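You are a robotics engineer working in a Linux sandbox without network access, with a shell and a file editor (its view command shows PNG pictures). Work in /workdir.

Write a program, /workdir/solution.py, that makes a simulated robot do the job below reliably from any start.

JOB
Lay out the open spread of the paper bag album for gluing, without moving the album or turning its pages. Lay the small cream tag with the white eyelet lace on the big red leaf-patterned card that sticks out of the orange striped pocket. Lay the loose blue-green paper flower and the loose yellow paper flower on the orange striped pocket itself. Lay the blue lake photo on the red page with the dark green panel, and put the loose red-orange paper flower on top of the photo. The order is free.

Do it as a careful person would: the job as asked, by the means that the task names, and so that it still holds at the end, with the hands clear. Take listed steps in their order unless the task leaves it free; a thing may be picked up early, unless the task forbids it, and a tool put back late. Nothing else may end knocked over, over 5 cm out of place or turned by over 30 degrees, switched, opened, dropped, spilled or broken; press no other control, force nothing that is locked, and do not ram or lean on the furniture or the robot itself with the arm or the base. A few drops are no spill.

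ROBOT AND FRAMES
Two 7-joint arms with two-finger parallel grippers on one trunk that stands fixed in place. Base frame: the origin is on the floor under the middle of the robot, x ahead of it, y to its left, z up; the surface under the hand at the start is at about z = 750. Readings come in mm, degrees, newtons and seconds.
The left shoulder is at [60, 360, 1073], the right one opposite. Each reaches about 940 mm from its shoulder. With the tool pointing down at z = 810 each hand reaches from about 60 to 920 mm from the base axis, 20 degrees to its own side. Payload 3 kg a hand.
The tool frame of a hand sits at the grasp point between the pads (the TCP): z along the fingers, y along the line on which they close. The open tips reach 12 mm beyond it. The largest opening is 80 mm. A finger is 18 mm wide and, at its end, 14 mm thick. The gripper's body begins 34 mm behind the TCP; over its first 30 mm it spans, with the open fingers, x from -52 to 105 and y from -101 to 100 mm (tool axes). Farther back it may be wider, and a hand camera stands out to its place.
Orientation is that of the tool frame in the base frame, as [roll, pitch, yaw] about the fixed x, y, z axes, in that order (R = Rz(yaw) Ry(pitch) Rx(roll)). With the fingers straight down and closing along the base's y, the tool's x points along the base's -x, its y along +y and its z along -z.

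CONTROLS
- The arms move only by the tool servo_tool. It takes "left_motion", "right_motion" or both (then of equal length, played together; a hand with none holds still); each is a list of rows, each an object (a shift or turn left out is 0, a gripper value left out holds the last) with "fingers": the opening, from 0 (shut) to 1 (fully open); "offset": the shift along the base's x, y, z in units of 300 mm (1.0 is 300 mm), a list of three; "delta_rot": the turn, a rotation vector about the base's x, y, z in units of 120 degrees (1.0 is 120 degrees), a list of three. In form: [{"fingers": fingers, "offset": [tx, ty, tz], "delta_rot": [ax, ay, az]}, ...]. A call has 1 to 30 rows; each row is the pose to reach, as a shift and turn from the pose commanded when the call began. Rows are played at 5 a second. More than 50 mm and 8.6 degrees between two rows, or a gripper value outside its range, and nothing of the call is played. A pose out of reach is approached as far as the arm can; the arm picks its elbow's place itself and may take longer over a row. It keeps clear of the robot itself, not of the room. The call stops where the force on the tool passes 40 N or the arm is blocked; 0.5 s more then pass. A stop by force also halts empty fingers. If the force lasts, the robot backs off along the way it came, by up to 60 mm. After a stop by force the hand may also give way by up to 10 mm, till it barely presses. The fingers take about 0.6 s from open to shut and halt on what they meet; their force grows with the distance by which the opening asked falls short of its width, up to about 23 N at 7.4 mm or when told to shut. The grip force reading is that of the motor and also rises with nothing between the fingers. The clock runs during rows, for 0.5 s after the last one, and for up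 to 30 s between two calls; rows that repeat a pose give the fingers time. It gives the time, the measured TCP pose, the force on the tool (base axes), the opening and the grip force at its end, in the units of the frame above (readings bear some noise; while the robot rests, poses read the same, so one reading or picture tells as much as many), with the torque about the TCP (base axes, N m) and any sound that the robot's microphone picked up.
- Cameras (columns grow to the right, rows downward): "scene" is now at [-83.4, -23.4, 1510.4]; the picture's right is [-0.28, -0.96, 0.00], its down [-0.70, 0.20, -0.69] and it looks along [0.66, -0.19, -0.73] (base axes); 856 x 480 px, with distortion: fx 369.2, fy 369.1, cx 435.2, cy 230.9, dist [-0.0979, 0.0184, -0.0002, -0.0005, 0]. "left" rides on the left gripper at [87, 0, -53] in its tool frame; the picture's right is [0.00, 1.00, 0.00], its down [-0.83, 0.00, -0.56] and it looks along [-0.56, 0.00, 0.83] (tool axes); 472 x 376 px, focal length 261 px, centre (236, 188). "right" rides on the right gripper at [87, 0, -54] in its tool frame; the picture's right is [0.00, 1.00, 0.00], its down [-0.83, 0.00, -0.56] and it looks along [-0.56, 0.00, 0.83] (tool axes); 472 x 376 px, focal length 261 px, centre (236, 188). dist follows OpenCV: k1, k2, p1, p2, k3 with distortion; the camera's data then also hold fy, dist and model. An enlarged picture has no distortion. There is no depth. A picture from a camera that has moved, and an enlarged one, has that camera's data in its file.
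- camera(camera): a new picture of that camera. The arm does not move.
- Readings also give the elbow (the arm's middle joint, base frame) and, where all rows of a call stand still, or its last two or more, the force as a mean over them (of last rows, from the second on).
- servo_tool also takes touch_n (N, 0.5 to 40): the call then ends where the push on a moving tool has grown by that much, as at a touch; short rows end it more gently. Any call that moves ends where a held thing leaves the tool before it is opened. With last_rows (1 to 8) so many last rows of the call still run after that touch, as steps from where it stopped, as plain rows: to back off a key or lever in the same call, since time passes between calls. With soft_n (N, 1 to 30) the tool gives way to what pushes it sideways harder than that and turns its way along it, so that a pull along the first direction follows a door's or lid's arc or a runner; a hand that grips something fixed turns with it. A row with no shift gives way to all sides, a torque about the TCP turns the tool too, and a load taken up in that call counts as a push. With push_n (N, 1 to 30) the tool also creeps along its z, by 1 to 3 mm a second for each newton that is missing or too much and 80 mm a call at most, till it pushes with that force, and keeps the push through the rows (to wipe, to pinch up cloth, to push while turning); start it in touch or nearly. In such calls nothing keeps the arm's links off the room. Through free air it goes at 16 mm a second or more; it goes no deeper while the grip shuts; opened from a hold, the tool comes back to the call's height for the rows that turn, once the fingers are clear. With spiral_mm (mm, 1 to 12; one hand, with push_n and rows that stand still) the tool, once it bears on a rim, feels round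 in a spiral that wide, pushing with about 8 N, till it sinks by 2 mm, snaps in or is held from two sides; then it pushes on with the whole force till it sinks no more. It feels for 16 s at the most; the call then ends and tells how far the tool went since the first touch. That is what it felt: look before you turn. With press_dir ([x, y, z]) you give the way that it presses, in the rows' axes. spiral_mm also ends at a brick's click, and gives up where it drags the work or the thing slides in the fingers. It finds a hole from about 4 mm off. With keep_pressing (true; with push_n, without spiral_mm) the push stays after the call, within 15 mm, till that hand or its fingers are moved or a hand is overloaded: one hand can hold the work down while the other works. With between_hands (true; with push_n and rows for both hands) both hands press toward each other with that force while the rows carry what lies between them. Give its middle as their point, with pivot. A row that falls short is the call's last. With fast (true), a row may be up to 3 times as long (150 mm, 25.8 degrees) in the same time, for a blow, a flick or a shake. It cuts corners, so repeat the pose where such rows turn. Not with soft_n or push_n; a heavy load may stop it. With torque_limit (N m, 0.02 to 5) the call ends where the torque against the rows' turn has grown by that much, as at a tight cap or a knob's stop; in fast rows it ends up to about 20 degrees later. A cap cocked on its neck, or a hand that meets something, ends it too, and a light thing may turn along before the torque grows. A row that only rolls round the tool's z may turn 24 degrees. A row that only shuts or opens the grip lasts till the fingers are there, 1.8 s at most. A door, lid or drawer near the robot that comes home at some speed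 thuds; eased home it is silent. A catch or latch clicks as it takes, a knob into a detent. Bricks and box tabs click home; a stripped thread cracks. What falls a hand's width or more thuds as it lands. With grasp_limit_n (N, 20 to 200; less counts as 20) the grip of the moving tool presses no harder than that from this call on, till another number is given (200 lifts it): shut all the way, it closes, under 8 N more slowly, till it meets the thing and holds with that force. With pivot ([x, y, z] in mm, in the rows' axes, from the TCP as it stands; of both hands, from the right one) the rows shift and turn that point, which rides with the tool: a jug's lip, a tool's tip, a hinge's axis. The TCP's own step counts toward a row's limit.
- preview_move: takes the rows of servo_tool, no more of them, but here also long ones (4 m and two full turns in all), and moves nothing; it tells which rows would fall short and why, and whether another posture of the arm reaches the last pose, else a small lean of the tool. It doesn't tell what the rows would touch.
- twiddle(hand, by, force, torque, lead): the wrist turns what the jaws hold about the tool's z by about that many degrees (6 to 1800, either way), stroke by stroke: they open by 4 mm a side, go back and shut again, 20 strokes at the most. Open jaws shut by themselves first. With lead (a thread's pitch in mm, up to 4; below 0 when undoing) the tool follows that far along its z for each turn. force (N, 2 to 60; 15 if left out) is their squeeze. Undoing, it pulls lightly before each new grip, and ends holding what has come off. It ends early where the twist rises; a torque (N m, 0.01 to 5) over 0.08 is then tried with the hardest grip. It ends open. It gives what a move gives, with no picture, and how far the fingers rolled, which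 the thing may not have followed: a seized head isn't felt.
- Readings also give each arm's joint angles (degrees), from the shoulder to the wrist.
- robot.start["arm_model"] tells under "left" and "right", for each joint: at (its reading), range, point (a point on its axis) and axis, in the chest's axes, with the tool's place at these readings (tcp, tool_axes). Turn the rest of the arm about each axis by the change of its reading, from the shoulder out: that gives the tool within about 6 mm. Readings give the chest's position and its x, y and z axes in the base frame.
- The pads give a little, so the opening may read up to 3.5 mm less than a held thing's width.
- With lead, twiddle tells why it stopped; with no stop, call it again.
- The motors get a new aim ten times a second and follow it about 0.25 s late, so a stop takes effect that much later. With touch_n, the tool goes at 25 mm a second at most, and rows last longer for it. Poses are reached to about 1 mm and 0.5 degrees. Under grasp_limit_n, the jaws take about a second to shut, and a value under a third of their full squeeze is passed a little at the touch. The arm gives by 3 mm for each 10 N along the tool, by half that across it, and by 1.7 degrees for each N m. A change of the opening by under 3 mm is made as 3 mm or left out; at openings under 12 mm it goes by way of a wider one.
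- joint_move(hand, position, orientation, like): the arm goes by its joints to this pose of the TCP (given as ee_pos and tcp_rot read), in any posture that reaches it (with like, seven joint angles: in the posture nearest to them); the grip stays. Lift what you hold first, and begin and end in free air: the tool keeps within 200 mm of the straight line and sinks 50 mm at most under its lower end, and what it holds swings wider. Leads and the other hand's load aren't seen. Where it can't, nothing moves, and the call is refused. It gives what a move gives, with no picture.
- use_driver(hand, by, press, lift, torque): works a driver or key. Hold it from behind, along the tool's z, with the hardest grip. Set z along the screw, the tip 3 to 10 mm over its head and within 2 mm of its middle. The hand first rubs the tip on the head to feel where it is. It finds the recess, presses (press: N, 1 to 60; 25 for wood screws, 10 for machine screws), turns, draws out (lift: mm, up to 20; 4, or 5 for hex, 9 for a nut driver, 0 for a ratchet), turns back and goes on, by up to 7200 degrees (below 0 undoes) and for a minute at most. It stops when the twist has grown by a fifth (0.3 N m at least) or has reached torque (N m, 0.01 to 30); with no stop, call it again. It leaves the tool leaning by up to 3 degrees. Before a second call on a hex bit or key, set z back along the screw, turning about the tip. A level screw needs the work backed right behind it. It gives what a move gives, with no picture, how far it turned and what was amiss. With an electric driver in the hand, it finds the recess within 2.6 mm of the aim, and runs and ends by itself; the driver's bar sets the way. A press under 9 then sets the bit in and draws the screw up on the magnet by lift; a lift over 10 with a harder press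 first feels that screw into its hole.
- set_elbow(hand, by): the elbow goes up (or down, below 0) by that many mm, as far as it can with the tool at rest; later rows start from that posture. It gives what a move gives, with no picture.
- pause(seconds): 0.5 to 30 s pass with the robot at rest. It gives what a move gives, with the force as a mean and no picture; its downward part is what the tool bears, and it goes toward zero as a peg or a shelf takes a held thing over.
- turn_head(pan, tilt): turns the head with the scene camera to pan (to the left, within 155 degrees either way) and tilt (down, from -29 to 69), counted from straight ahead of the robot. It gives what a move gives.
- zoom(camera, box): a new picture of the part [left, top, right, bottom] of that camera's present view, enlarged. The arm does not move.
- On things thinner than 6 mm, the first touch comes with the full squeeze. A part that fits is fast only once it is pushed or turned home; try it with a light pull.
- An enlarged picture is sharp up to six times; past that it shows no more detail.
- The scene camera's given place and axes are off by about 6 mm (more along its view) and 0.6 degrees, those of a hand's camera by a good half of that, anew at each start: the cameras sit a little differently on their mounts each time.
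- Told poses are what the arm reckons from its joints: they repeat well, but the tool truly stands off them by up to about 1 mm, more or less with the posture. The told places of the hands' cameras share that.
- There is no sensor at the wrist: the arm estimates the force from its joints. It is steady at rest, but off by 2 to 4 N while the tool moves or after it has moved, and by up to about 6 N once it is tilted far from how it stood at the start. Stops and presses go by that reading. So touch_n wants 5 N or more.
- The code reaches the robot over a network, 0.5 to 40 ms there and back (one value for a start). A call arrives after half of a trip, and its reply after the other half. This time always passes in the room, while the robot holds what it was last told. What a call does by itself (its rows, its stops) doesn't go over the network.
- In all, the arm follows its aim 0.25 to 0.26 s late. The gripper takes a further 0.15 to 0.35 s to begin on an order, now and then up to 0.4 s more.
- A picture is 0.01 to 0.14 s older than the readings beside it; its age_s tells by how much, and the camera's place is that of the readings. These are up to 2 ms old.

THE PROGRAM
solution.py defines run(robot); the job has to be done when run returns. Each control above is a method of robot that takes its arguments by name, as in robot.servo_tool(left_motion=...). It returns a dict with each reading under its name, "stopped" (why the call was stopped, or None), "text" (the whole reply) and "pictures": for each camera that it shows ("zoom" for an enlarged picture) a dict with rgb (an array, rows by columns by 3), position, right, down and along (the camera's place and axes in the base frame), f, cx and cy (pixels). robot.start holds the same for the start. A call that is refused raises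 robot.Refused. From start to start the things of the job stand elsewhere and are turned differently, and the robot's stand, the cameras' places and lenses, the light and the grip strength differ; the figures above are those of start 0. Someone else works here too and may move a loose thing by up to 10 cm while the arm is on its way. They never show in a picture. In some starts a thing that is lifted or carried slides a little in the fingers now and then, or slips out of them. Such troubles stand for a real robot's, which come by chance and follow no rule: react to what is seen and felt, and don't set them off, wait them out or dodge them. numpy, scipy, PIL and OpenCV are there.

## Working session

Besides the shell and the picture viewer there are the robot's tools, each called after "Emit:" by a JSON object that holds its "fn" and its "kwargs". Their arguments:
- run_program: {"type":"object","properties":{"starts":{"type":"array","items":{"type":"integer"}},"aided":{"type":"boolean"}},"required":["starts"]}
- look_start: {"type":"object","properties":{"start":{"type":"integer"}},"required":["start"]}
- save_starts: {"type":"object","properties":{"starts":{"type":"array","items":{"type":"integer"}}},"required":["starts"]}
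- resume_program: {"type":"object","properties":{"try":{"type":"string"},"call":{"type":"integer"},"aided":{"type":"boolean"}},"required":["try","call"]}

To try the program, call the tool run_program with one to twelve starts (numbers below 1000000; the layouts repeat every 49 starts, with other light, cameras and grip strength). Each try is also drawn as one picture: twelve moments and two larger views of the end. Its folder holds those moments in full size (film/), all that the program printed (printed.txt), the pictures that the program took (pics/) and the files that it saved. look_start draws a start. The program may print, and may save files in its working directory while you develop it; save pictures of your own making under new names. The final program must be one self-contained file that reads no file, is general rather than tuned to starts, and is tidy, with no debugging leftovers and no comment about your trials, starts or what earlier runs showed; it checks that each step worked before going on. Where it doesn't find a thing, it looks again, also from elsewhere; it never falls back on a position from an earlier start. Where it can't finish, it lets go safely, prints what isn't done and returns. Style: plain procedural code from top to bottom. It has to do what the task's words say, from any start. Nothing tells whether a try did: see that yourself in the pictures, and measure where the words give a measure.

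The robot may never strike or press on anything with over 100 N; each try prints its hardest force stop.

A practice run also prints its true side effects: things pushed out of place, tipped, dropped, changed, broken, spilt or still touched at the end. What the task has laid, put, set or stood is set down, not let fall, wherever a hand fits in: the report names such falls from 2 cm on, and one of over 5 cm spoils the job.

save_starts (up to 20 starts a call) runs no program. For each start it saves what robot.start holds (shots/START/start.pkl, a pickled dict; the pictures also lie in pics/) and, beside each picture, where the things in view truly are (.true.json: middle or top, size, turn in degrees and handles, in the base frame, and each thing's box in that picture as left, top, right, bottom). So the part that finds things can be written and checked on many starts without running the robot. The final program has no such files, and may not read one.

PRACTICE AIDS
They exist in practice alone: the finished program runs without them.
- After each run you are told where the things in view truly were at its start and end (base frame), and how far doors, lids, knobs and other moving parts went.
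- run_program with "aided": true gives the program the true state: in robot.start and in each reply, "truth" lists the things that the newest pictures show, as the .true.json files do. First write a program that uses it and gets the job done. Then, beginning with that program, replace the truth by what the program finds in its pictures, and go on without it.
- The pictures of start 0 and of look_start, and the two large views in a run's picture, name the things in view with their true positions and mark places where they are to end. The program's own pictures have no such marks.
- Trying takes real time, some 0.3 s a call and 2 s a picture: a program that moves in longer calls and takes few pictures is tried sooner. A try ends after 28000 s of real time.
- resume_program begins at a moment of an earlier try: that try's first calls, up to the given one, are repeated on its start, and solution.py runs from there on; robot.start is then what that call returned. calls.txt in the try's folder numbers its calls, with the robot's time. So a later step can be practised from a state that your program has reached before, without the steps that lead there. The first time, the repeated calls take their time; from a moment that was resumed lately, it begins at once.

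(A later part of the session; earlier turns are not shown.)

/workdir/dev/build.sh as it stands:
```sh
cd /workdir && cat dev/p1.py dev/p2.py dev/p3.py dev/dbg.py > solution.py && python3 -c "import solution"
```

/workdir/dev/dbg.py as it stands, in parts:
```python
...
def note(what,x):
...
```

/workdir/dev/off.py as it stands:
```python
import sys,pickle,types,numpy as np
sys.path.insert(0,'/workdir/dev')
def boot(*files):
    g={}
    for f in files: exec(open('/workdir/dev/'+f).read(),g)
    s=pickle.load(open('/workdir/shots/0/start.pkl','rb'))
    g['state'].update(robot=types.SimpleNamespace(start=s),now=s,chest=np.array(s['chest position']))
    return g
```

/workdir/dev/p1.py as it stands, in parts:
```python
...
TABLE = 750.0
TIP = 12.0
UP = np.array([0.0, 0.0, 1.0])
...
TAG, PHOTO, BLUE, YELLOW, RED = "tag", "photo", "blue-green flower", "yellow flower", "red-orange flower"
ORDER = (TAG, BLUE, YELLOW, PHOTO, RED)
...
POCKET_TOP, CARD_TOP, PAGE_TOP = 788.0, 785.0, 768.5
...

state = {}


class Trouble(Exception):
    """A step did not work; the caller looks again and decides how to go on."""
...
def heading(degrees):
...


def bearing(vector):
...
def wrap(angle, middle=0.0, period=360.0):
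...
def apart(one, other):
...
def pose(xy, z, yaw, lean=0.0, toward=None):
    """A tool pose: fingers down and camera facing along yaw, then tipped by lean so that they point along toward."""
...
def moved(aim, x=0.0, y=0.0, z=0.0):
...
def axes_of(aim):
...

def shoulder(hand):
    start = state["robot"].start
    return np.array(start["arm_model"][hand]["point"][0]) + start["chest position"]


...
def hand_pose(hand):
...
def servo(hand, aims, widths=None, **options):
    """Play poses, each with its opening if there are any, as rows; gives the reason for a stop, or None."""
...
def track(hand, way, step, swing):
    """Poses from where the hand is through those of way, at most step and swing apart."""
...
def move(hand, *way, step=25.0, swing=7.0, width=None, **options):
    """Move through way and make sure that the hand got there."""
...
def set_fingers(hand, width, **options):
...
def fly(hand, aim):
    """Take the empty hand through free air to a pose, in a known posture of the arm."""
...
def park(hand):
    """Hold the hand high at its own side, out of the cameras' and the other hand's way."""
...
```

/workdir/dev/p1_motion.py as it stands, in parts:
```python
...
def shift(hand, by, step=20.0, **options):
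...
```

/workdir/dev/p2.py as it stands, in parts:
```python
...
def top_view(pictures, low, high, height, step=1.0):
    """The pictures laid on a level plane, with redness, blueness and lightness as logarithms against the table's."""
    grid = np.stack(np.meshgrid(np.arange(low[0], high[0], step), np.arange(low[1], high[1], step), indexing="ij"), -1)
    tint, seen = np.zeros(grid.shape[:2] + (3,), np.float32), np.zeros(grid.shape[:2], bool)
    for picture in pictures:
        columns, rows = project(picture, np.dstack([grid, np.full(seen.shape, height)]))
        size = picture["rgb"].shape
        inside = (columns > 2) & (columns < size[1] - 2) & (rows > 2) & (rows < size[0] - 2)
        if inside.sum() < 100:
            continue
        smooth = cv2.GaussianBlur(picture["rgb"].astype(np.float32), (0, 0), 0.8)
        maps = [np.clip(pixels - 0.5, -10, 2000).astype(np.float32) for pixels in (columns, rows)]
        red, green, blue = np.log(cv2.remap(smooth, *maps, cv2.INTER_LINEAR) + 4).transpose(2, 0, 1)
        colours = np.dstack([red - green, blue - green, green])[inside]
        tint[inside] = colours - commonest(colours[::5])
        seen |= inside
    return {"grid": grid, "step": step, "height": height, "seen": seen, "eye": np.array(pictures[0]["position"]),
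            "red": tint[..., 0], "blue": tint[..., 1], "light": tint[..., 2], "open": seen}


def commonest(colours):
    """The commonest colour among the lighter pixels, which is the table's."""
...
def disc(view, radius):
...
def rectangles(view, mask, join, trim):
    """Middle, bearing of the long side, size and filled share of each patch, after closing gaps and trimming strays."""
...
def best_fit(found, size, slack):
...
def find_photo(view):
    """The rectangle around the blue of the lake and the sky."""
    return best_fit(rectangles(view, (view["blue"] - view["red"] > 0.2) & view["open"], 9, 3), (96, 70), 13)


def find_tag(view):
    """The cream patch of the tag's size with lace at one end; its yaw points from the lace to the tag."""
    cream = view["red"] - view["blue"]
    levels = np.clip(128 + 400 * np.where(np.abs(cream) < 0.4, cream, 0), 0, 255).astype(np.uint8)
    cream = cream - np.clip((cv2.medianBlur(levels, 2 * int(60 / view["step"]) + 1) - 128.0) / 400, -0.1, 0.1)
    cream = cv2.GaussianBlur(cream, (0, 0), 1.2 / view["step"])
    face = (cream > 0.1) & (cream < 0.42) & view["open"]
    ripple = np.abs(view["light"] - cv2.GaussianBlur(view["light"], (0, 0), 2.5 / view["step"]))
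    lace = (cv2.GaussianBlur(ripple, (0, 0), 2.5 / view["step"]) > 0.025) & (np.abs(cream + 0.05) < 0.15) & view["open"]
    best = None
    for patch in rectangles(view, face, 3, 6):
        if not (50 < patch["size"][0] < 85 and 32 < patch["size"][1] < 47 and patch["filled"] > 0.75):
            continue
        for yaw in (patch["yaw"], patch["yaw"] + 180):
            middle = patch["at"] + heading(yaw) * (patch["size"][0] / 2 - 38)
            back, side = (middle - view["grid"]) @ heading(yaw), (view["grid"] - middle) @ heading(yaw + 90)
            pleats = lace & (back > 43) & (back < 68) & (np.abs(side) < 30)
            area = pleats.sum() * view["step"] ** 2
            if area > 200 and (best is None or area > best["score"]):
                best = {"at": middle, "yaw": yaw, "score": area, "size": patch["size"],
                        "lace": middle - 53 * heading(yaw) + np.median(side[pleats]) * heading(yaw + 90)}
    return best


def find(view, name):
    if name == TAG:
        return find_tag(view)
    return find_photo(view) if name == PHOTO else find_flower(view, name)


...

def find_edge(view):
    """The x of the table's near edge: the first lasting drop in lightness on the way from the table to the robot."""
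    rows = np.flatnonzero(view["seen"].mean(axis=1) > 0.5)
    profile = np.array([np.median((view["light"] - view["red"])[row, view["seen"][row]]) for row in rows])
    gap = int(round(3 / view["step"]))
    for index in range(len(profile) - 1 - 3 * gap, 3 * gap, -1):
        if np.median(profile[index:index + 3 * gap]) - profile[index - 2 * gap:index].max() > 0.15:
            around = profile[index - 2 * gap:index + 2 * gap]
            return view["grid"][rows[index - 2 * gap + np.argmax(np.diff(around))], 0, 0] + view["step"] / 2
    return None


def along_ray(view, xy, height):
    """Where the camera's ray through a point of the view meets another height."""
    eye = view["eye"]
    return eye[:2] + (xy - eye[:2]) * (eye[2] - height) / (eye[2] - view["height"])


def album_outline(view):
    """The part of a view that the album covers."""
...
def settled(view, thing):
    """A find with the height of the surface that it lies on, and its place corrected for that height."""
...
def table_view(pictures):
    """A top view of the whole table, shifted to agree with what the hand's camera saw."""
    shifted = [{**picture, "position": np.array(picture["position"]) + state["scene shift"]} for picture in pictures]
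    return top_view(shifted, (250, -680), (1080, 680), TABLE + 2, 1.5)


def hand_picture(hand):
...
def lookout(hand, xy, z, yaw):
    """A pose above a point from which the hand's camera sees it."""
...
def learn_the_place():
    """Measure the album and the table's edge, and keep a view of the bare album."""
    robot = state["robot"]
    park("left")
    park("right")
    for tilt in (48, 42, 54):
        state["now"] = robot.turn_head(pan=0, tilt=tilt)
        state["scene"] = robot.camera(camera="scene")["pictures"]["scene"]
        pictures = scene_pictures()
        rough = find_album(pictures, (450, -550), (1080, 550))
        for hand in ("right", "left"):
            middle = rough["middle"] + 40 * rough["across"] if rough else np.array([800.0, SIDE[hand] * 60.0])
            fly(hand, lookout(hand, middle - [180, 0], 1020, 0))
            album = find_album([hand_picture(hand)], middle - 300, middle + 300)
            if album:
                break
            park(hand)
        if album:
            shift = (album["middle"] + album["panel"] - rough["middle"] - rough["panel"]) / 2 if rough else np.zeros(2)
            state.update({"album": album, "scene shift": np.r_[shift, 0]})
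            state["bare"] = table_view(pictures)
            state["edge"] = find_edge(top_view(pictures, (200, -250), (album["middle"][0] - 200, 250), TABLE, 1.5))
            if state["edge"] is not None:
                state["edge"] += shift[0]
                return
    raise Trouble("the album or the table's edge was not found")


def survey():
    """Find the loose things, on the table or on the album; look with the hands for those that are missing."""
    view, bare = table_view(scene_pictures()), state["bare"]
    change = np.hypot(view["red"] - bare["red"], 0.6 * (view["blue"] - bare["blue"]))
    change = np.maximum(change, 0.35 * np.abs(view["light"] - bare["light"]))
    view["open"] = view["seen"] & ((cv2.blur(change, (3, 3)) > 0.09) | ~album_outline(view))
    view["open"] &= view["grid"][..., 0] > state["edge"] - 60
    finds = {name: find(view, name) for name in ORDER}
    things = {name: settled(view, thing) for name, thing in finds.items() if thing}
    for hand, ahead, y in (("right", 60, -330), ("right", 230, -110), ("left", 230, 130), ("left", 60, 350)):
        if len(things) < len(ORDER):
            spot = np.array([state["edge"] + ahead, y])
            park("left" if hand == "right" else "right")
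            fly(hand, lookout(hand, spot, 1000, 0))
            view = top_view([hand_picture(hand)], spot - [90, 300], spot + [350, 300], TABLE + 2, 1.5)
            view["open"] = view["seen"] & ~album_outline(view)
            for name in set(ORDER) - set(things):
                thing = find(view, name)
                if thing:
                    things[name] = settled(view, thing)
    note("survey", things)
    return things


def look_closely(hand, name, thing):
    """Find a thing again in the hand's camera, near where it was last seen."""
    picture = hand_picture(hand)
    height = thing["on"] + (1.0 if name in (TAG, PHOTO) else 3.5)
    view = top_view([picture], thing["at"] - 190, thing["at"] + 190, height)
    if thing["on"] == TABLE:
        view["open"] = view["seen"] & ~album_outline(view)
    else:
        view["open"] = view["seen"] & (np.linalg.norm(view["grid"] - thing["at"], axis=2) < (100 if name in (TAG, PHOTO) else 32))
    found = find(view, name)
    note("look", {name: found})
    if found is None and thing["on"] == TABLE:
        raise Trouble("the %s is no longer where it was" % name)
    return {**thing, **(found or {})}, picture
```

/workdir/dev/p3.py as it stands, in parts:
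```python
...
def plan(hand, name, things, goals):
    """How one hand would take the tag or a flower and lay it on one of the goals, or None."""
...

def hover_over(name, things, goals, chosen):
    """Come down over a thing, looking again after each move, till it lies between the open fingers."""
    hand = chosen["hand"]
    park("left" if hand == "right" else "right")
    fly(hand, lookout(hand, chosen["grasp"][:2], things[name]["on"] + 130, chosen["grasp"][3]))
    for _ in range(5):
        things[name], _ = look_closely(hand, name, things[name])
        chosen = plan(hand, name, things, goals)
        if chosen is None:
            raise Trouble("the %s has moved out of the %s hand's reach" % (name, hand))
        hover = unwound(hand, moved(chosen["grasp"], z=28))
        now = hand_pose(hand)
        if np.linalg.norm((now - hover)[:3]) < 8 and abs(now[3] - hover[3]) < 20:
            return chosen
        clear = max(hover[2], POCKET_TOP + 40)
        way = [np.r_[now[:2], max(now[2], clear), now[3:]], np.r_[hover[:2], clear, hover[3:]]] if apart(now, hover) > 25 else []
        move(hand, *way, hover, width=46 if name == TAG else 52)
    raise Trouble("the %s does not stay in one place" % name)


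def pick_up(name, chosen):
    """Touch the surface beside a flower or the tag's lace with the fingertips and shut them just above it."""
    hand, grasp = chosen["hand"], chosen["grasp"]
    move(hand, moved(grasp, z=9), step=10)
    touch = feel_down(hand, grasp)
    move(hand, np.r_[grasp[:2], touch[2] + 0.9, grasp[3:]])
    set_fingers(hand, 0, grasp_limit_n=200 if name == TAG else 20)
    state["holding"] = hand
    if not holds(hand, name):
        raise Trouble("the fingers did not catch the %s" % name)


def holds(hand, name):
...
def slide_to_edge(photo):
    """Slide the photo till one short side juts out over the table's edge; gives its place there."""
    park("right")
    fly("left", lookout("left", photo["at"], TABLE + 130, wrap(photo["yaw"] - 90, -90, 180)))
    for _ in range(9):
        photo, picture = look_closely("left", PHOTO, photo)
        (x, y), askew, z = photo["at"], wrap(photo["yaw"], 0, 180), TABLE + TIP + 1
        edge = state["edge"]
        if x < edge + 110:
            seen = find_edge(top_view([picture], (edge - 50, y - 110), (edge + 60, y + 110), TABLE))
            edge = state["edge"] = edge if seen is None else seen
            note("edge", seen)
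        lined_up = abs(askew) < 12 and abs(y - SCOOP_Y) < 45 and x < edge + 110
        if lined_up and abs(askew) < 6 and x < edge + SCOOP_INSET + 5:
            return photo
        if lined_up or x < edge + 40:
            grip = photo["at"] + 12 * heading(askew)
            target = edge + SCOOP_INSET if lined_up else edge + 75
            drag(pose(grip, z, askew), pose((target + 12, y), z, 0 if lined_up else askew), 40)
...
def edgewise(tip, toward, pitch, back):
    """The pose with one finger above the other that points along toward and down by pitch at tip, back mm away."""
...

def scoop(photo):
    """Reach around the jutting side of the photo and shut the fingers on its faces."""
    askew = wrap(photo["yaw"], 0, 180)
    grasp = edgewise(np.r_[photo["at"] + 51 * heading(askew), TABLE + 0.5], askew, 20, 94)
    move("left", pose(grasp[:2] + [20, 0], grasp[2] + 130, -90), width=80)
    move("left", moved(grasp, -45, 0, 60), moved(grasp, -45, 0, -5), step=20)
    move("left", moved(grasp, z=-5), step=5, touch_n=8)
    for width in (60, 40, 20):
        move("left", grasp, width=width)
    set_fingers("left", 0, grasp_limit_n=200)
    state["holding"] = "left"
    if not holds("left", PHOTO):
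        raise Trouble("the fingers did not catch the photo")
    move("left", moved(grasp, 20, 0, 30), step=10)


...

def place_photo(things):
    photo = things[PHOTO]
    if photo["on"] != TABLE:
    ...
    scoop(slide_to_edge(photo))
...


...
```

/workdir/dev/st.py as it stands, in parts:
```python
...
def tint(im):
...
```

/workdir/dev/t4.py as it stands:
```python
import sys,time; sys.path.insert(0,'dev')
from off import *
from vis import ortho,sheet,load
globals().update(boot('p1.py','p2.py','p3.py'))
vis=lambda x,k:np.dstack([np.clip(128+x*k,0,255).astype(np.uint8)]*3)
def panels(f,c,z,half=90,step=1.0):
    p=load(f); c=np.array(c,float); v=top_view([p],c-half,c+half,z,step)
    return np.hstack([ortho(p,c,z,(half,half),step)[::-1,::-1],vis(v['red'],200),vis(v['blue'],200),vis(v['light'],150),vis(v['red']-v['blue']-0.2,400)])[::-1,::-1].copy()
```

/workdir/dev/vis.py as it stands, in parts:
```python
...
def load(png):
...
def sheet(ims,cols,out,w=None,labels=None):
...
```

View /workdir/tmp/s.png

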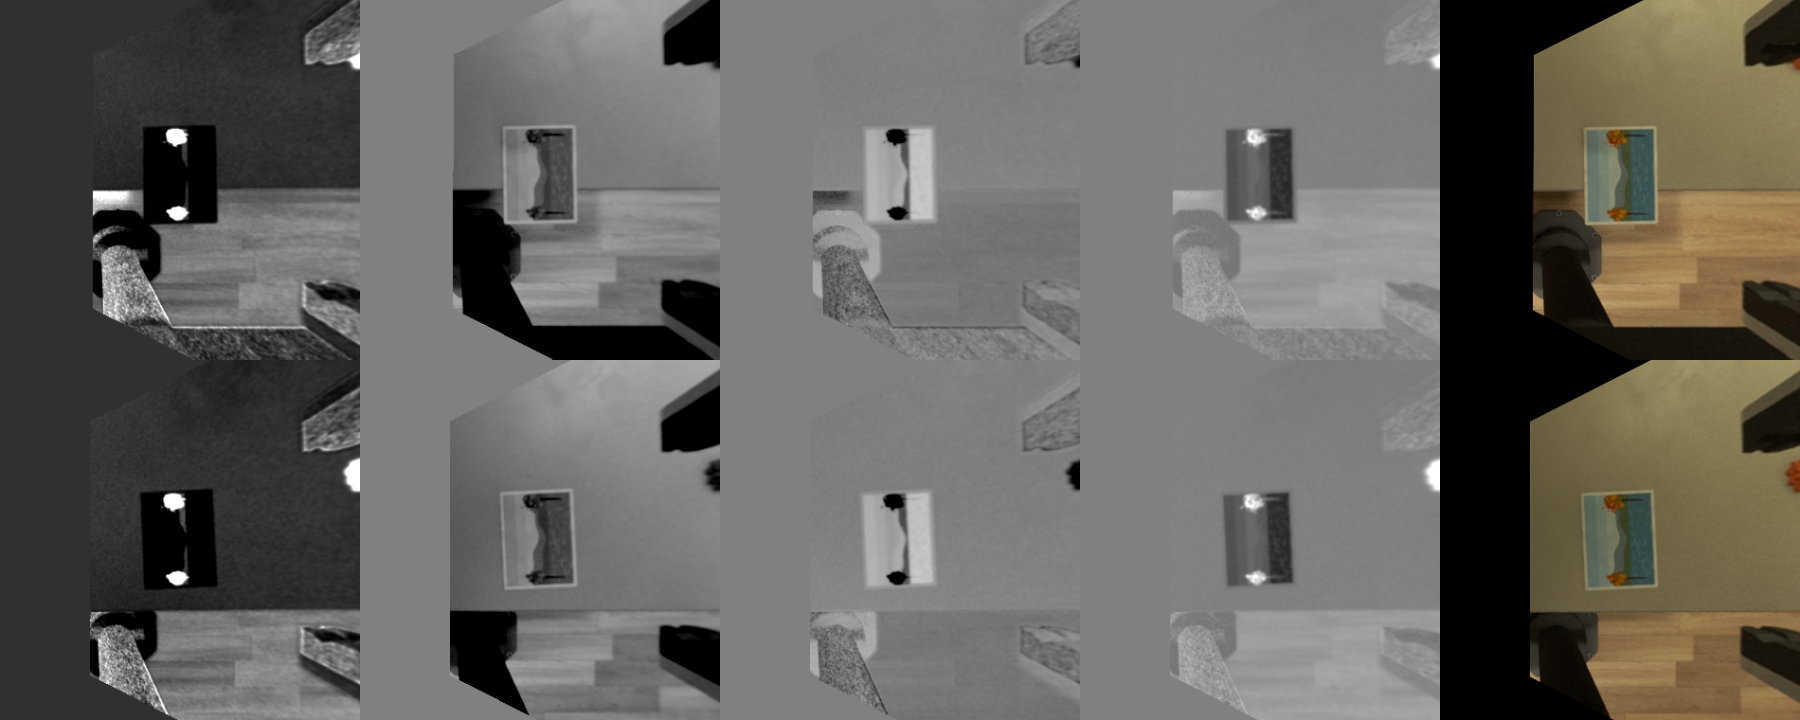

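```bash
cd /workdir && python3 - <<'E'
s=open('dev/p2.py').read()
s=s.replace('''        if inside.sum() < 100:
            continue
''','''        on_table = inside & (grid[..., 0] > state.get("edge", 0))
        if on_table.sum() < 100:
            continue
''')
s=s.replace('''        colours = np.dstack([red - green, blue - green, green])[inside]
        tint[inside] = colours - commonest(colours[::5])
''','''        colours = np.dstack([red - green, blue - green, green])
        tint[inside] = colours[inside] - commonest(colours[on_table][::5])
''')
s=s.replace('''    return best_fit(rectangles(view, (view["blue"] - view["red"] > 0.2) & view["open"], 9, 3), (96, 70), 13)''',
'''    blue = (view["blue"] - view["red"] > 0.2) & (view["red"] < 0) & (view["light"] > -1.1)
    return best_fit(rectangles(view, blue & view["open"], 9, 3), (96, 70), 13)''')
a=s.index('def find_tag'); b=s.index('def find(view')
s=s[:a]+'''def find_tag(view):
    """The cream patch of the tag's size with lace at one end; its yaw points from the lace to the tag."""
    step, album = view["step"], album_outline(view)
    cream = view["red"] - view["blue"]
    levels = (128 + 400 * np.where((np.abs(cream) < 0.15) & ~album, cream, 0)).astype(np.uint8)
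    around = (cv2.medianBlur(levels, 2 * int(90 / step) + 1) - 128.0) / 400
    cream = cv2.GaussianBlur(cream - around, (0, 0), 1.2 / step)
    face = (cream > np.where(album, -0.15, 0.1)) & (cream < 0.42) & view["open"]
    ripple = np.abs(view["light"] - cv2.GaussianBlur(view["light"], (0, 0), 2.5 / step))
    lace = (cv2.GaussianBlur(ripple, (0, 0), 2.5 / step) > 0.025) & (cream < np.where(album, 0.3, 0.1)) & view["open"]
    best = None
    for patch in rectangles(view, face, 4, 15):
        if not (50 < patch["size"][0] < 88 and 33 < patch["size"][1] < 48 and patch["filled"] > 0.7):
            continue
        for yaw in (patch["yaw"], patch["yaw"] + 180):
            middle = patch["at"] + heading(yaw) * (patch["size"][0] / 2 - 38)
            back, side = (middle - view["grid"]) @ heading(yaw), (view["grid"] - middle) @ heading(yaw + 90)
            pleats = lace & (back > 43) & (back < 68) & (np.abs(side) < 30)
            area = pleats.sum() * step ** 2
            if area > 200 and (best is None or area > best["score"]):
                best = {"at": middle, "yaw": yaw, "score": area, "size": patch["size"],
                        "lace": middle - PINCH * heading(yaw) + np.median(side[pleats]) * heading(yaw + 90)}
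    return best


'''+s[b:]
a=s.index('def find_edge'); b=s.index('def along_ray')
s=s[:a]+'''def find_edge(view):
    """The x of the table's near edge: the first lasting change to darker or redder on the way toward the robot."""
    rows = np.flatnonzero(view["seen"].mean(axis=1) > 0.5)
    gap, edges = int(round(3 / view["step"])), []
    for sign in (view["light"], -2 * view["red"]):
        profile = np.array([np.median(sign[row, view["seen"][row]]) for row in rows])
        for index in range(len(profile) - 1 - 3 * gap, 3 * gap, -1):
            if np.median(profile[index:index + 3 * gap]) - profile[index - 2 * gap:index].max() > 0.18:
                around = profile[index - 2 * gap:index + 2 * gap]
                edges.append(view["grid"][rows[index - 2 * gap + np.argmax(np.diff(around))], 0, 0] + view["step"] / 2)
                break
    return max(edges, default=None)


'''+s[b:]
s=s.replace('''            state.update({"album": album, "scene shift": np.r_[shift, 0]})
            state["bare"] = table_view(pictures)
            state["edge"] = find_edge(top_view(pictures, (200, -250), (album["middle"][0] - 200, 250), TABLE, 1.5))
            if state["edge"] is not None:
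                state["edge"] += shift[0]
                return
''','''            edge = find_edge(top_view(pictures, (200, -250), (album["middle"][0] - 200, 250), TABLE, 1.5))
            if edge is not None:
                state.update({"album": album, "edge": edge + shift[0], "scene shift": np.r_[shift, 0], "bare": pictures})
                note("place", {k: state[k] for k in ("album", "edge", "scene shift")})
                return
''')
s=s.replace('''view, bare = table_view(scene_pictures()), state["bare"]''','''view, bare = table_view(scene_pictures()), table_view(state["bare"])''')
open('dev/p2.py','w').write(s)

s=open('dev/p1.py').read()
s=s.replace('''state = {}
''','''# How far from the tag's middle its lace is pinched.
PINCH = 54.0

state = {}
''',1)
open('dev/p1.py','w').write(s)

s=open('dev/p3.py').read()
a=s.index('def hover_over'); b=s.index('def pick_up')
s=s[:a]+'''def hover_over(name, things, goals, chosen):
    """Look at a thing from above, come down, and see that it still lies between the open fingers."""
    hand = chosen["hand"]
    park("left" if hand == "right" else "right")
    for _ in range(4):
        fly(hand, lookout(hand, things[name].get("lace", things[name]["at"]), things[name]["on"] + 130, chosen["grasp"][3]))
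        before = things[name]
        things[name], _ = look_closely(hand, name, before)
        chosen = plan(hand, name, things, goals)
        if chosen is None:
            raise Trouble("the %s has moved out of the %s hand's reach" % (name, hand))
        if apart(before["at"], things[name]["at"]) > 40:
            continue
        move(hand, moved(chosen["grasp"], z=75), moved(chosen["grasp"], z=28), width=46 if name == TAG else 52)
        check, _ = look_closely(hand, name, things[name])
        if apart(check["at"], things[name]["at"]) < 9 and abs(wrap(check.get("yaw", 0) - things[name].get("yaw", 0))) < 10:
            return chosen
        things[name] = check
    raise Trouble("the %s does not stay in one place" % name)


'''+s[b:]
a=s.index('def scoop'); b=s.index('def place_photo')
s=s[:a]+'''def under_rim(foot, toward, slope, pitch, width, lap):
    """The pose whose lower finger bears the photo's raised side, lap mm from its tip, with the other side at foot."""
    rim = foot + 102 * np.r_[-heading(toward) * np.cos(np.radians(slope)), np.sin(np.radians(slope))]
    aim = edgewise(rim, toward, pitch, TIP - lap)
    return moved(aim, *(axes_of(aim)[:, 1] * width / 2))


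def scoop(photo):
    """Slip the lower finger under the photo's jutting side, tip the photo up on it and shut the fingers on its faces."""
    toward = wrap(photo["yaw"], 0, 180)
    foot = np.r_[photo["at"] + 51 * heading(toward), TABLE + 0.5]
    ready, under = under_rim(foot, toward, 0, 38, 94, -8), under_rim(foot, toward, 0, 38, 94, 20)
    move("left", pose(ready[:2] + [30, 0], TABLE + 150, -90), moved(ready, z=70), width=80, step=20)
    move("left", ready, under, step=5, touch_n=8)
    for slope, width in ((0, 80), (8, 80), (16, 60), (23, 42), (30, 24), (36, 10)):
        move("left", under_rim(foot, toward, slope, 38, width, 20), step=6, width=width)
    set_fingers("left", 0, grasp_limit_n=200)
    state["holding"] = "left"
    if not holds("left", PHOTO):
        raise Trouble("the fingers did not catch the photo")
    move("left", moved(hand_pose("left"), 10, 0, 25), step=10)


def lay_photo():
    """Stand the photo's free side on the red page, lower the held side on the lower finger and draw that away."""
    across = np.r_[state["album"]["across"], 0]
    foot, toward = np.r_[state["album"]["panel"], PAGE_TOP] - 51 * across, bearing(-across)
    standing = edgewise(foot, toward, 48, 94)
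    move("left", edgewise(np.array([state["edge"] + 130, 80, TABLE + 40]), 0, 80, 94), step=20, swing=6)
    move("left", edgewise(foot + [-30, 0, 40] + 40 * across, toward, 75, 94), moved(standing, z=15), step=20, swing=6)
    if not holds("left", PHOTO):
        raise Trouble("the photo slipped out of the fingers")
    servo("left", track("left", [standing], 2.0, 2.0), touch_n=5)
    state["holding"] = None
    for slope, pitch, width in ((44, 50, 12), (38, 52, 24), (32, 54, 36), (26, 54, 48), (20, 54, 60), (15, 54, 72), (10, 54, 80)):
        aim = under_rim(foot, toward, slope, pitch, width, 20 if slope > 40 else 12)
        move("left", aim, step=8, width=width)
    move("left", moved(aim, *(25 * across)), step=3)
    move("left", moved(aim, *(55 * across + 80 * UP)))
    move("left", pose(hand_pose("left")[:2], 900, toward - 70))


'''+s[b:]
open('dev/p3.py','w').write(s)
E
sh dev/build.sh; cat >> dev/t4.py <<'E'
def setalbum(P):
    state['album']=dict(middle=np.array(P)+[-10,13],along=heading(24),across=heading(114),panel=np.array(P)+[-78,152]); state['edge']=P[0]-445
E
sed -i 's/^    P=np.array(G(.striped album page.)\[0\]\[.centre.\]\[:2\]); o=/    P=np.array(G("striped album page")[0]["centre"][:2]); state["album"]=dict(middle=P+[-10,13],along=heading(24),across=heading(114)); state["edge"]=P[0]-445; o=/' dev/t1.py
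python3 dev/t1.py | grep -o "photo\[[^a]*\|NO [A-Za-z]*\| t\[[^b]*\|edge.*\| tag\[[^a]*" | tr '\n' ' '; echo
python3 - <<'E'
exec(open('/workdir/dev/t4.py').read())
R='runs/012_start0/pics/'; setalbum((810,-83))
for n,c in (('140',445),('149',380),('169',380)):
    p=load(R+n+'_left.png'); c=np.array([c,16.])
    print(find_photo(top_view([p],c-190,c+190,751)),find_edge(top_view([p],(315,-94),(425,126),750)))
state['scene shift']=np.zeros(3); L=lambda *a:[load(R+'%03d_zoom.png'%i) for i in a]
state['bare']=L(6,7,8); note=lambda *a:None
for i in (13,35,72,116,155,267):
    scene_pictures=lambda:L(i,i+1,i+2)
    try: t=survey(); print(t[TAG])
    except Exception as e: print(i,'ERR',e)
E
grep -A1 "^l t 16[01]" runs/012_start0/trace.txt | cut -c1-150
```

```text
 tag[0.3 2.1] -2 938 [65.5 43. ]  photo[2.9 0.9] 0.4 [93.9 68.5] 0.85  edge 5.5  t[ 2.7 -7.9]895.50   tag[1.1 3.3] 0 921 [63.7 42.1]  photo[0.8 3. ] 0.4 [99.7 72.9] 0.88  edge 49.5  t[ 0.7 15.4]859.50   tag[ 1.9 -0.4] -0 933 [64.1 42.4]  photo[-0.1  0.7] 0.1 [98.7 72.3] 0.87  edge 0.5  t[368.5 158.5]555.75  NO photo  tag[-1.3  1.4] 0 951 [73.3 44.3]  photo[-0.5 -2.1] 0.5 [97.  71.4] 0.88  edge 61.5  t[-2.9 -0.2]915.75  NO photo  tag[-0.4 -2.3] -1 940 [63.1 41.2]  photo[1.2 0.1] 0.2 [93.9 68.3] 0.86  edge 3.5  t[356.1   2.1]533.25   tag[3.4 1.6] -0 956 [62.2 41.4]  photo[ 5.2 -2.4] -0.5 [99.5 73.3] 0.87  edge 4.5  t[5.  3.8]884.25   tag[-0.2  0.7] -1 1008 [62.2 41.6]  photo[ 0.8 -1.2] -0.1 [98.2 72.1] 0.87  edge 2.5 NO tag  tag[1.  0.5] 1 905 [69. 41.]  photo[ 3.7 -0.5] 0.3 [98.2 72.3] 0.87  edge 5.5  t[-8.   0.2]893.25   tag[-0.3  4. ] -0 595 [69.2 40.8]  photo[-0.3 -2.4] 0.6 [95.6 70.1] 0.86  edge 3.5  t[ 10.1 -13.6]893.25   tag[-2.4 -1.4] 1 905 [68.8 41.3]  photo[1.1 1.7] 0.0 [95.2 70.4] 0.88  edge 3.5  t[-3.3 -3.5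]877.50  
{'at': array([444.93780518,  17.30656242]), 'yaw': 2.726310968399048, 'size': array([97.98421478, 71.96607971]), 'filled': np.float64(0.875429301352988)} 369.5
{'at': array([377.11495972,  16.8728199 ]), 'yaw': 0.9240452647209167, 'size': array([97.34217072, 71.73260498]), 'filled': np.float64(0.8832111509394114)} 362.5
None 368.5
13 ERR 'types.SimpleNamespace' object has no attribute 'Refused'
35 ERR 'types.SimpleNamespace' object has no attribute 'Refused'
72 ERR 'types.SimpleNamespace' object has no attribute 'Refused'
116 ERR 'types.SimpleNamespace' object has no attribute 'Refused'
155 ERR 'types.SimpleNamespace' object has no attribute 'Refused'
267 ERR 'types.SimpleNamespace' object has no attribute 'Refused'
```

```bash
cd /workdir && python3 - <<'E'
s=open('dev/p2.py').read()
a=s.index('def survey'); b=s.index('def look_closely')
s=s[:a]+'''def things_in(view, names):
    finds = {name: find(view, name) for name in names}
    return {name: settled(view, thing) for name, thing in finds.items() if thing}


def scene_view():
    """A top view of the table in which, of the album, only what differs from the bare album is open to search."""
    view, bare = table_view(scene_pictures()), table_view(state["bare"])
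    change = np.hypot(view["red"] - bare["red"], 0.6 * (view["blue"] - bare["blue"]))
    change = np.maximum(change, 0.35 * np.abs(view["light"] - bare["light"]))
    view["open"] = view["seen"] & ((cv2.blur(change, (3, 3)) > 0.09) | ~album_outline(view))
    view["open"] &= view["grid"][..., 0] > state["edge"] - 60
    return view


def survey():
    """Find the loose things, on the table or on the album; look with the hands for those that are missing."""
    things = things_in(scene_view(), ORDER)
    for hand, ahead, y in (("right", 60, -330), ("right", 230, -110), ("left", 230, 130), ("left", 60, 350)):
        missing = [name for name in ORDER if name not in things]
        if missing:
            spot = np.array([state["edge"] + ahead, y])
            park(other_hand(hand))
            fly(hand, lookout(hand, spot, 1000, 0))
            view = top_view([hand_picture(hand)], spot - [90, 300], spot + [350, 300], TABLE + 2, 1.5)
            view["open"] = view["seen"] & ~album_outline(view)
            things.update(things_in(view, missing))
    note("survey", things)
    return things


'''+s[b:]
s=s.replace('view["seen"].mean(axis=1) > 0.5','view["seen"].mean(axis=1) > 0.2')
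open('dev/p2.py','w').write(s)
s=open('dev/p1.py').read()
s=s.replace('''def shoulder(hand):''','''def other_hand(hand):
    return "left" if hand == "right" else "right"


def shoulder(hand):''')
open('dev/p1.py','w').write(s)
s=open('dev/p3.py').read()
s=s.replace('park("left" if hand == "right" else "right")','park(other_hand(hand))')
s=s.replace('''            seen = find_edge(top_view([picture], (edge - 50, y - 110), (edge + 60, y + 110), TABLE))
''','''            view = top_view([picture], (edge - 50, y - 140), (edge + 60, y + 140), TABLE)
            view["seen"] = view["seen"] & (np.abs(view["grid"][..., 1] - y) > 66)
            seen = find_edge(view)
''')
open('dev/p3.py','w').write(s)
E
python3 - <<'E'
exec(open('/workdir/dev/t4.py').read())
R='runs/012_start0/pics/'; setalbum((810,-83))
p=load(R+'169_left.png'); c=np.array([380,16.]); v=top_view([p],c-190,c+190,751)
m=(v["blue"] - v["red"] > 0.2) & (v["red"] < 0) & (v["light"] > -1.1)
print(rectangles(v,m,9,3))
state['scene shift']=np.zeros(3); L=lambda *a:[load(R+'%03d_zoom.png'%i) for i in a]
state['bare']=L(6,7,8); note=lambda *a:None
for i in (13,35,72,116,155,267):
    scene_pictures=lambda:L(i,i+1,i+2)
    w=scene_view(); t=things_in(w,ORDER); print(list(t),t.get(TAG))
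sheet([np.hstack([vis(m*1.,200),vis(v['light'],100),vis(v['blue']-v['red'],200)]),np.vstack([np.hstack([vis(w['open']*1.,200),vis(w['red']-w['blue'],400)])[::-1]])],1,'tmp/s.png')
E
```

```text
[{'at': array([355.,  27.]), 'yaw': 0.0, 'size': array([158.,  96.]), 'filled': np.float64(0.4871118728986749)}]Traceback (most recent call last):
  File "<string>", line 242, in fly
AttributeError: 'types.SimpleNamespace' object has no attribute 'joint_move'

During handling of the above exception, another exception occurred:

Traceback (most recent call last):
  File "<stdin>", line 10, in <module>
  File "<string>", line 243, in scene_view
  File "<string>", line 178, in scene_pictures
  File "<string>", line 253, in park
  File "<string>", line 245, in fly
AttributeError: 'types.SimpleNamespace' object has no attribute 'Refused'
```

View /workdir/tmp/s.png

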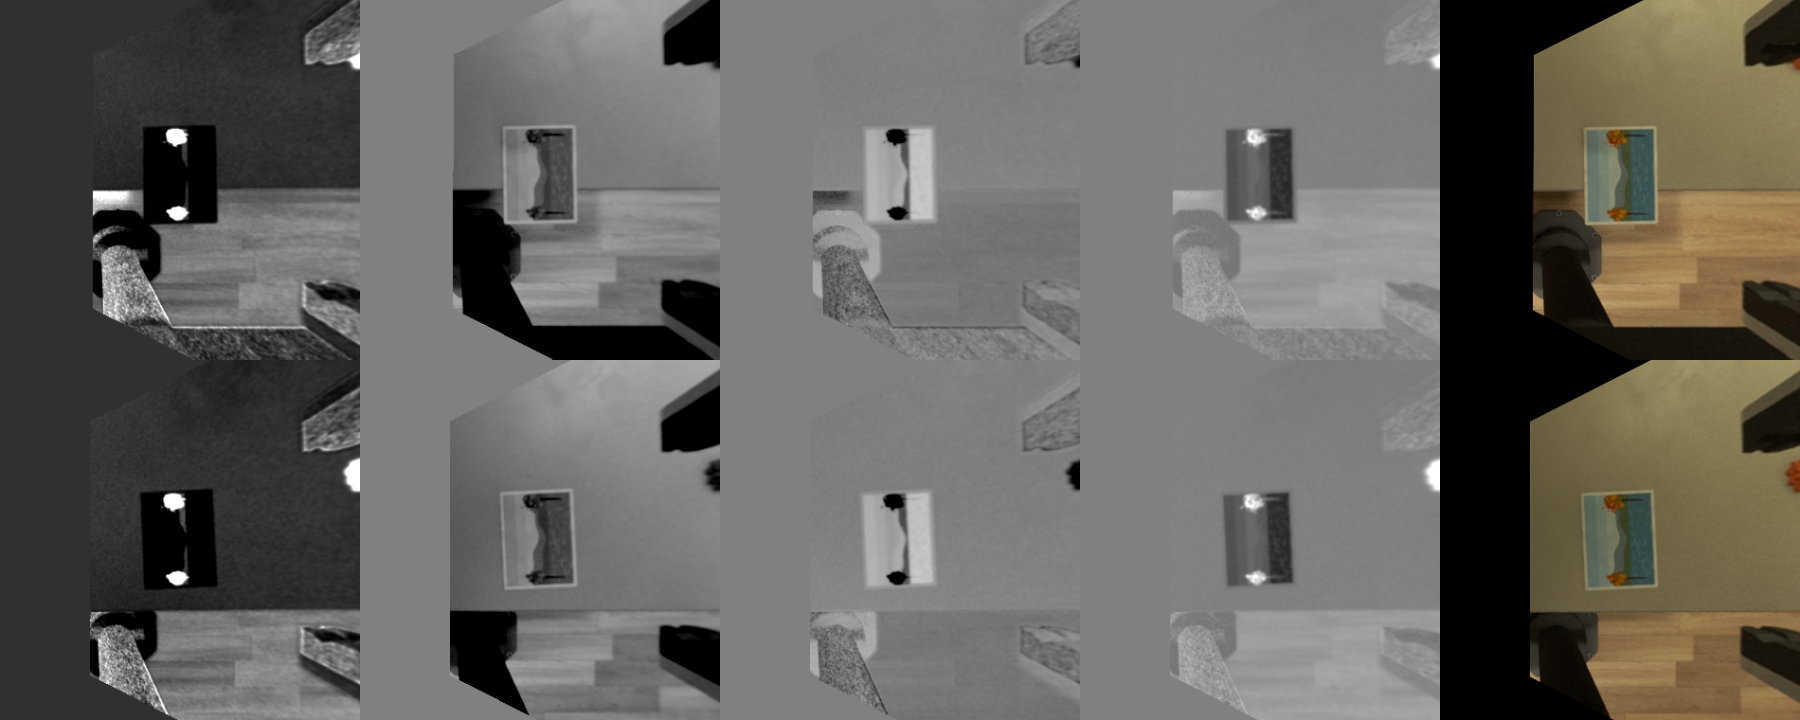

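```bash
cd /workdir && python3 - <<'E'
s=open('dev/p2.py').read()
s=s.replace('''(view["red"] < 0) & (view["light"] > -1.1)''','''(view["red"] < -0.04) & ((view["light"] > -0.75) | (view["red"] < -0.25))''')
open('dev/p2.py','w').write(s)
s=open('dev/t4.py').read()
s=s.replace("globals().update(boot('p1.py','p2.py','p3.py'))","""for _f in ('p1.py','p2.py','p3.py'): exec(open('/workdir/dev/'+_f).read())
_s=pickle.load(open('/workdir/shots/0/start.pkl','rb')); state.update(robot=types.SimpleNamespace(start=_s),now=_s); note=lambda *a:None
np.set_printoptions(precision=1,suppress=True,linewidth=200)""")
open('dev/t4.py','w').write(s)
E
python3 - <<'E'
exec(open('/workdir/dev/t4.py').read())
R='runs/012_start0/pics/'; setalbum((810,-83))
p=load(R+'169_left.png'); c=np.array([380,16.]); v=top_view([p],c-190,c+190,751)
print(find_photo(v))
state['scene shift']=np.zeros(3); L=lambda *a:[load(R+'%03d_zoom.png'%i) for i in a]
state['bare']=L(6,7,8); note=lambda *a:None
for i in (13,35,72,116,155,267):
    scene_pictures=lambda:L(i,i+1,i+2)
    w=scene_view(); t=things_in(w,ORDER); print(len(t),t.get(TAG))
sheet([np.hstack([vis(w['open']*1.,200),vis(w['red']-w['blue'],400)])[::-1,::-1]],1,'tmp/s.png')
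E
```

```text
{'at': array([385. ,  15.5]), 'yaw': 0.9877604246139526, 'size': array([97.5, 72.6]), 'filled': np.float64(0.8800638329519374)}
5 {'at': array([ 612.5, -428.8]), 'yaw': 0.0, 'score': np.float64(877.5), 'size': array([64.5, 40.5]), 'lace': array([ 558.5, -431. ]), 'on': 750.0}
5 {'at': array([697.5, 539.5]), 'yaw': 180.0, 'score': np.float64(544.5), 'size': array([55.5, 42. ]), 'lace': array([751.5, 538. ]), 'on': 750.0}
5 {'at': array([697.5, 539.5]), 'yaw': 180.0, 'score': np.float64(551.25), 'size': array([55.5, 42. ]), 'lace': array([751.5, 538. ]), 'on': 750.0}
5 {'at': array([ 849.4, -150.9]), 'yaw': 8.972626686096191, 'score': np.float64(546.75), 'size': array([75.3, 40.2]), 'lace': array([ 797.7, -170. ]), 'on': 785.0}
5 {'at': array([697.7, 540.6]), 'yaw': 183.36646032333374, 'score': np.float64(580.5), 'size': array([55.7, 43. ]), 'lace': array([751.8, 540. ]), 'on': 750.0}
5 {'at': array([697.7, 540.6]), 'yaw': 183.36646032333374, 'score': np.float64(589.5), 'size': array([55.7, 43. ]), 'lace': array([751.7, 541.2]), 'on': 750.0}
```

View /workdir/tmp/s.png

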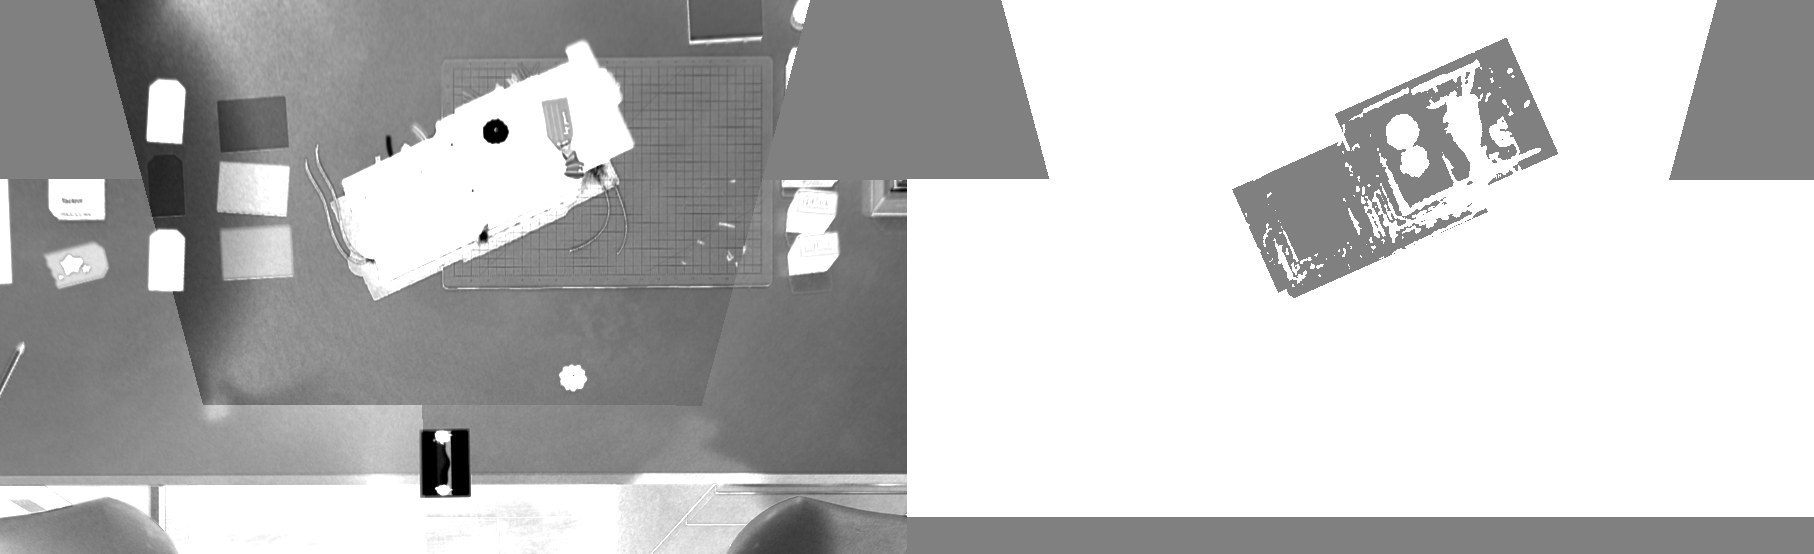

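```bash
cd /workdir && python3 - <<'E'
s=open('dev/p2.py').read()
s=s.replace('''        tint[inside] = colours[inside] - commonest(colours[on_table][::5])
''','''        shared = on_table & seen
        table = np.median((colours - tint)[shared], axis=0) if shared.sum() > 100 else commonest(colours[on_table][::5])
        tint[inside] = colours[inside] - table
''')
s=s.replace('''    best = None
    for patch in rectangles(view, face, 4, 15):''','''    lace = cv2.morphologyEx(lace.astype(np.uint8), cv2.MORPH_CLOSE, disc(view, 2))
    lace = cv2.morphologyEx(lace, cv2.MORPH_OPEN, disc(view, 7)) > 0
    best = None
    for patch in rectangles(view, face, 4, 15):''')
a=s.index('def scene_view'); b=s.index('def survey')
s=s[:a]+'''def scene_view():
    """A top view of the table, open to search only where the loose things first lay or something has changed since."""
    view, first = table_view(scene_pictures()), table_view(state["first pictures"])
    colour = np.hypot(view["red"] - first["red"], 0.6 * (view["blue"] - first["blue"]))
    change = np.maximum(colour, 0.35 * np.abs(view["light"] - first["light"]))
    on_table = cv2.dilate((cv2.blur(change, (7, 7)) > 0.06).astype(np.uint8), disc(view, 45)) > 0
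    for name in ORDER:
        thing = state["first finds"].get(name)
        on_table |= np.linalg.norm(view["grid"] - thing["at"], axis=2) < 90 if thing else True
    view["open"] = np.where(album_outline(view), cv2.blur(change, (3, 3)) > 0.09, on_table) & view["open"]
    return view


'''+s[b:]
s=s.replace('''    return top_view(shifted, (250, -680), (1080, 680), TABLE + 2, 1.5)''','''    return top_view(shifted, (state["edge"] - 60, -680), (1080, 680), TABLE + 2, 1.5)''')
s=s.replace('''"scene shift": np.r_[shift, 0], "bare": pictures})
''','''"scene shift": np.r_[shift, 0]})
                view = table_view(pictures)
                view["open"] = view["seen"] & ~album_outline(view)
                state.update({"first pictures": pictures, "first finds": things_in(view, ORDER)})
''')
open('dev/p2.py','w').write(s)
E
python3 - <<'E'
exec(open('/workdir/dev/t4.py').read())
R='runs/012_start0/pics/'; setalbum((818,-88))
state['scene shift']=np.zeros(3); L=lambda *a:[load(R+'%03d_zoom.png'%i) for i in a]
state['first pictures']=L(6,7,8); v=table_view(L(6,7,8)); v['open']=v['seen']&~album_outline(v); state['first finds']=things_in(v,ORDER)
for i in (13,35,72,116,155,267):
    scene_pictures=lambda:L(i,i+1,i+2)
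    w=scene_view(); t=things_in(w,ORDER); print(len(t),t.get(TAG))
sheet([np.hstack([vis(w['open']*1.,200),vis(w['red']-w['blue'],400)])[::-1,::-1]],1,'tmp/s.png',1400)
E
python3 dev/t1.py | grep -o "NO [A-Za-z]*\| t\[[^b]*\| tag\[[^a]*" | tr '\n' ' '; sed -n 59,84p runs/012_start0/trace.txt | cut -c1-150; sh dev/build.sh
```

```text
4 {'at': array([ 612.5, -428.8]), 'yaw': 0.0, 'score': np.float64(877.5), 'size': array([63. , 40.5]), 'lace': array([ 558.5, -431. ]), 'on': 750.0}
4 {'at': array([ 848.4, -151. ]), 'yaw': 8.972626686096191, 'score': np.float64(258.75), 'size': array([71. , 37.9]), 'lace': array([ 797. , -171.6]), 'on': 785.0}
4 {'at': array([ 848.2, -151.2]), 'yaw': 8.530766487121582, 'score': np.float64(308.25), 'size': array([70.8, 38. ]), 'lace': array([ 796.7, -171.7]), 'on': 785.0}
4 {'at': array([ 848.4, -151.1]), 'yaw': 8.530766487121582, 'score': np.float64(303.75), 'size': array([71.1, 38. ]), 'lace': array([ 796.9, -171.7]), 'on': 785.0}
5 {'at': array([ 848.5, -151.3]), 'yaw': 9.462322235107422, 'score': np.float64(328.5), 'size': array([69.8, 38.2]), 'lace': array([ 797.1, -171.7]), 'on': 785.0}
5 {'at': array([ 848.2, -151.2]), 'yaw': 8.530766487121582, 'score': np.float64(339.75), 'size': array([69.6, 38. ]), 'lace': array([ 796.7, -171.9]), 'on': 785.0}
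 tag[0.3 2.1] -2 938 [65.5 43. ]   t[ 2.7 -7.9]893.25   tag[1.1 3.3] 0 922 [63.7 42.1]   t[ 0.6 15.5]852.75   tag[ 1.9 -0.4] -0 933 [64.1 42.4]   t[359.7 178.6]380.25   tag[-1.3  1.4] 0 948 [73.3 44.3]   t[-2.3 -0.5]913.50  NO photo  tag[-0.4 -2.3] -1 926 [63.1 41.2]  NO tag  tag[3.4 1.6] -0 956 [62.2 41.4]   t[5.  3.9]915.75   tag[-0.2  0.7] -1 946 [62.2 41.6]  NO tag  tag[1.  0.5] 1 903 [69. 41.]   t[-8.   0.2]886.50  NO TAG  t[271.  704.8]558.00  NO photo  tag[-2.4 -1.4] 1 905 [68.8 41.3]   t[-3.1 -3.7]870.75  r t 60.2 [487.5, 16.6, 773.0] [41.  8.  7.] F [0.4, -1.3, 2.0] w 52.0 0.0 J [40, 32, 0, 127, -1, 9, 1]  
       [('flower', [489, 13, 752], -59.0, 0)]
r t 62.2 [487.4, 16.1, 764.2] [41.  7.  6.] F [0.1, -0.6, 3.4] w 52.0 0.0 J [40, 33, 0, 127, -1, 9, 1] stopped in row 7 (right hand): the force on the
       [('flower', [489, 13, 752], -59.0, 0)]
r t 62.9 [487.4, 16.2, 765.2] [41.  8.  6.] F [0.4, -0.4, 2.1] w 52.0 0.1 J [40, 33, 0, 127, -1, 9, 1]  
       [('flower', [489, 13, 752], -59.0, 0)]
r t 64.4 [487.4, 16.1, 765.3] [41.  7.  6.] F [0.3, -0.3, 2.1] w 34.0 18.1 J [40, 33, 0, 127, -1, 9, 1]  
       [('flower', [487, 16, 753], -60.0, 0)]
r t 66.1 [487.3, 16.3, 828.0] [42.  8.  6.] F [-0.2, -1.2, 0.5] w 34.0 18.2 J [40, 24, 0, 129, -1, 15, 1]  
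       [('flower', [487, 16, 815], -60.0, 0)]
r t 70.2 [825.0, -58.0, 827.3] [22.  9.  4.] F [-2.1, -3.0, -0.1] w 34.0 18.1 J [22, 66, -2, 52, 2, 51, -1]  
       [('flower', [825, -58, 814], -80.0, 1), ('ce tag', [838, -149, 786], -170.0, 1)]
r t 71.2 [824.8, -59.1, 814.5] [22. 10.  4.] F [-0.8, -1.7, 1.1] w 34.0 17.9 J [22, 67, -2, 52, 2, 50, -1]  
       [('flower', [824, -59, 802], -80.0, 1), ('ce tag', [838, -149, 786], -170.0, 1)]
r t 73.6 [824.9, -58.8, 802.9] [22.  9.  4.] F [-1.0, -1.7, 1.8] w 34.0 18.4 J [22, 69, -2, 49, 2, 51, -1] stopped in row 9 (right hand): the force on
       [('flower', [824, -59, 790], -80.0, 0), ('ce tag', [838, -149, 786], -170.0, 1)]
r t 74.3 [825.0, -58.9, 802.9] [22.  9.  4.] F [-1.1, -1.7, 1.9] w 34.0 18.3 J [22, 69, -2, 49, 2, 51, -1]  
       [('flower', [824, -59, 790], -80.0, 0), ('ce tag', [838, -149, 786], -170.0, 1)]
r t 75.4 [825.1, -58.9, 803.0] [21.  9.  3.] F [-0.8, -2.1, 0.6] w 45.9 0.0 J [22, 69, -2, 49, 2, 51, -1]  
       [('flower', [824, -59, 790], -80.0, 0), ('ce tag', [838, -149, 786], -170.0, 1)]
r t 76.7 [824.9, -58.9, 833.3] [21.  9.  3.] F [-0.3, -2.3, -0.5] w 45.9 0.0 J [22, 65, -2, 51, 2, 52, -1]  
       [('flower', [824, -59, 790], -80.0, 0), ('ce tag', [838, -149, 786], -170.0, 1)]
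r t 77.8 [787.6, -73.8, 880.5] [21.  9.  3.] F [0.5, -1.2, -0.5] w 45.9 0.1 J [23, 49, -2, 74, 2, 46, -1]  
       [('flower', [824, -59, 790], -80.0, 0)]
r t 80.9 [399.7, -540.1, 1020.2] [-25.   0.   0.] F [1.0, -1.9, -0.1] w 45.9 0.0 J [-27, -25, 0, 152, 0, 52, -3]  
       []
```

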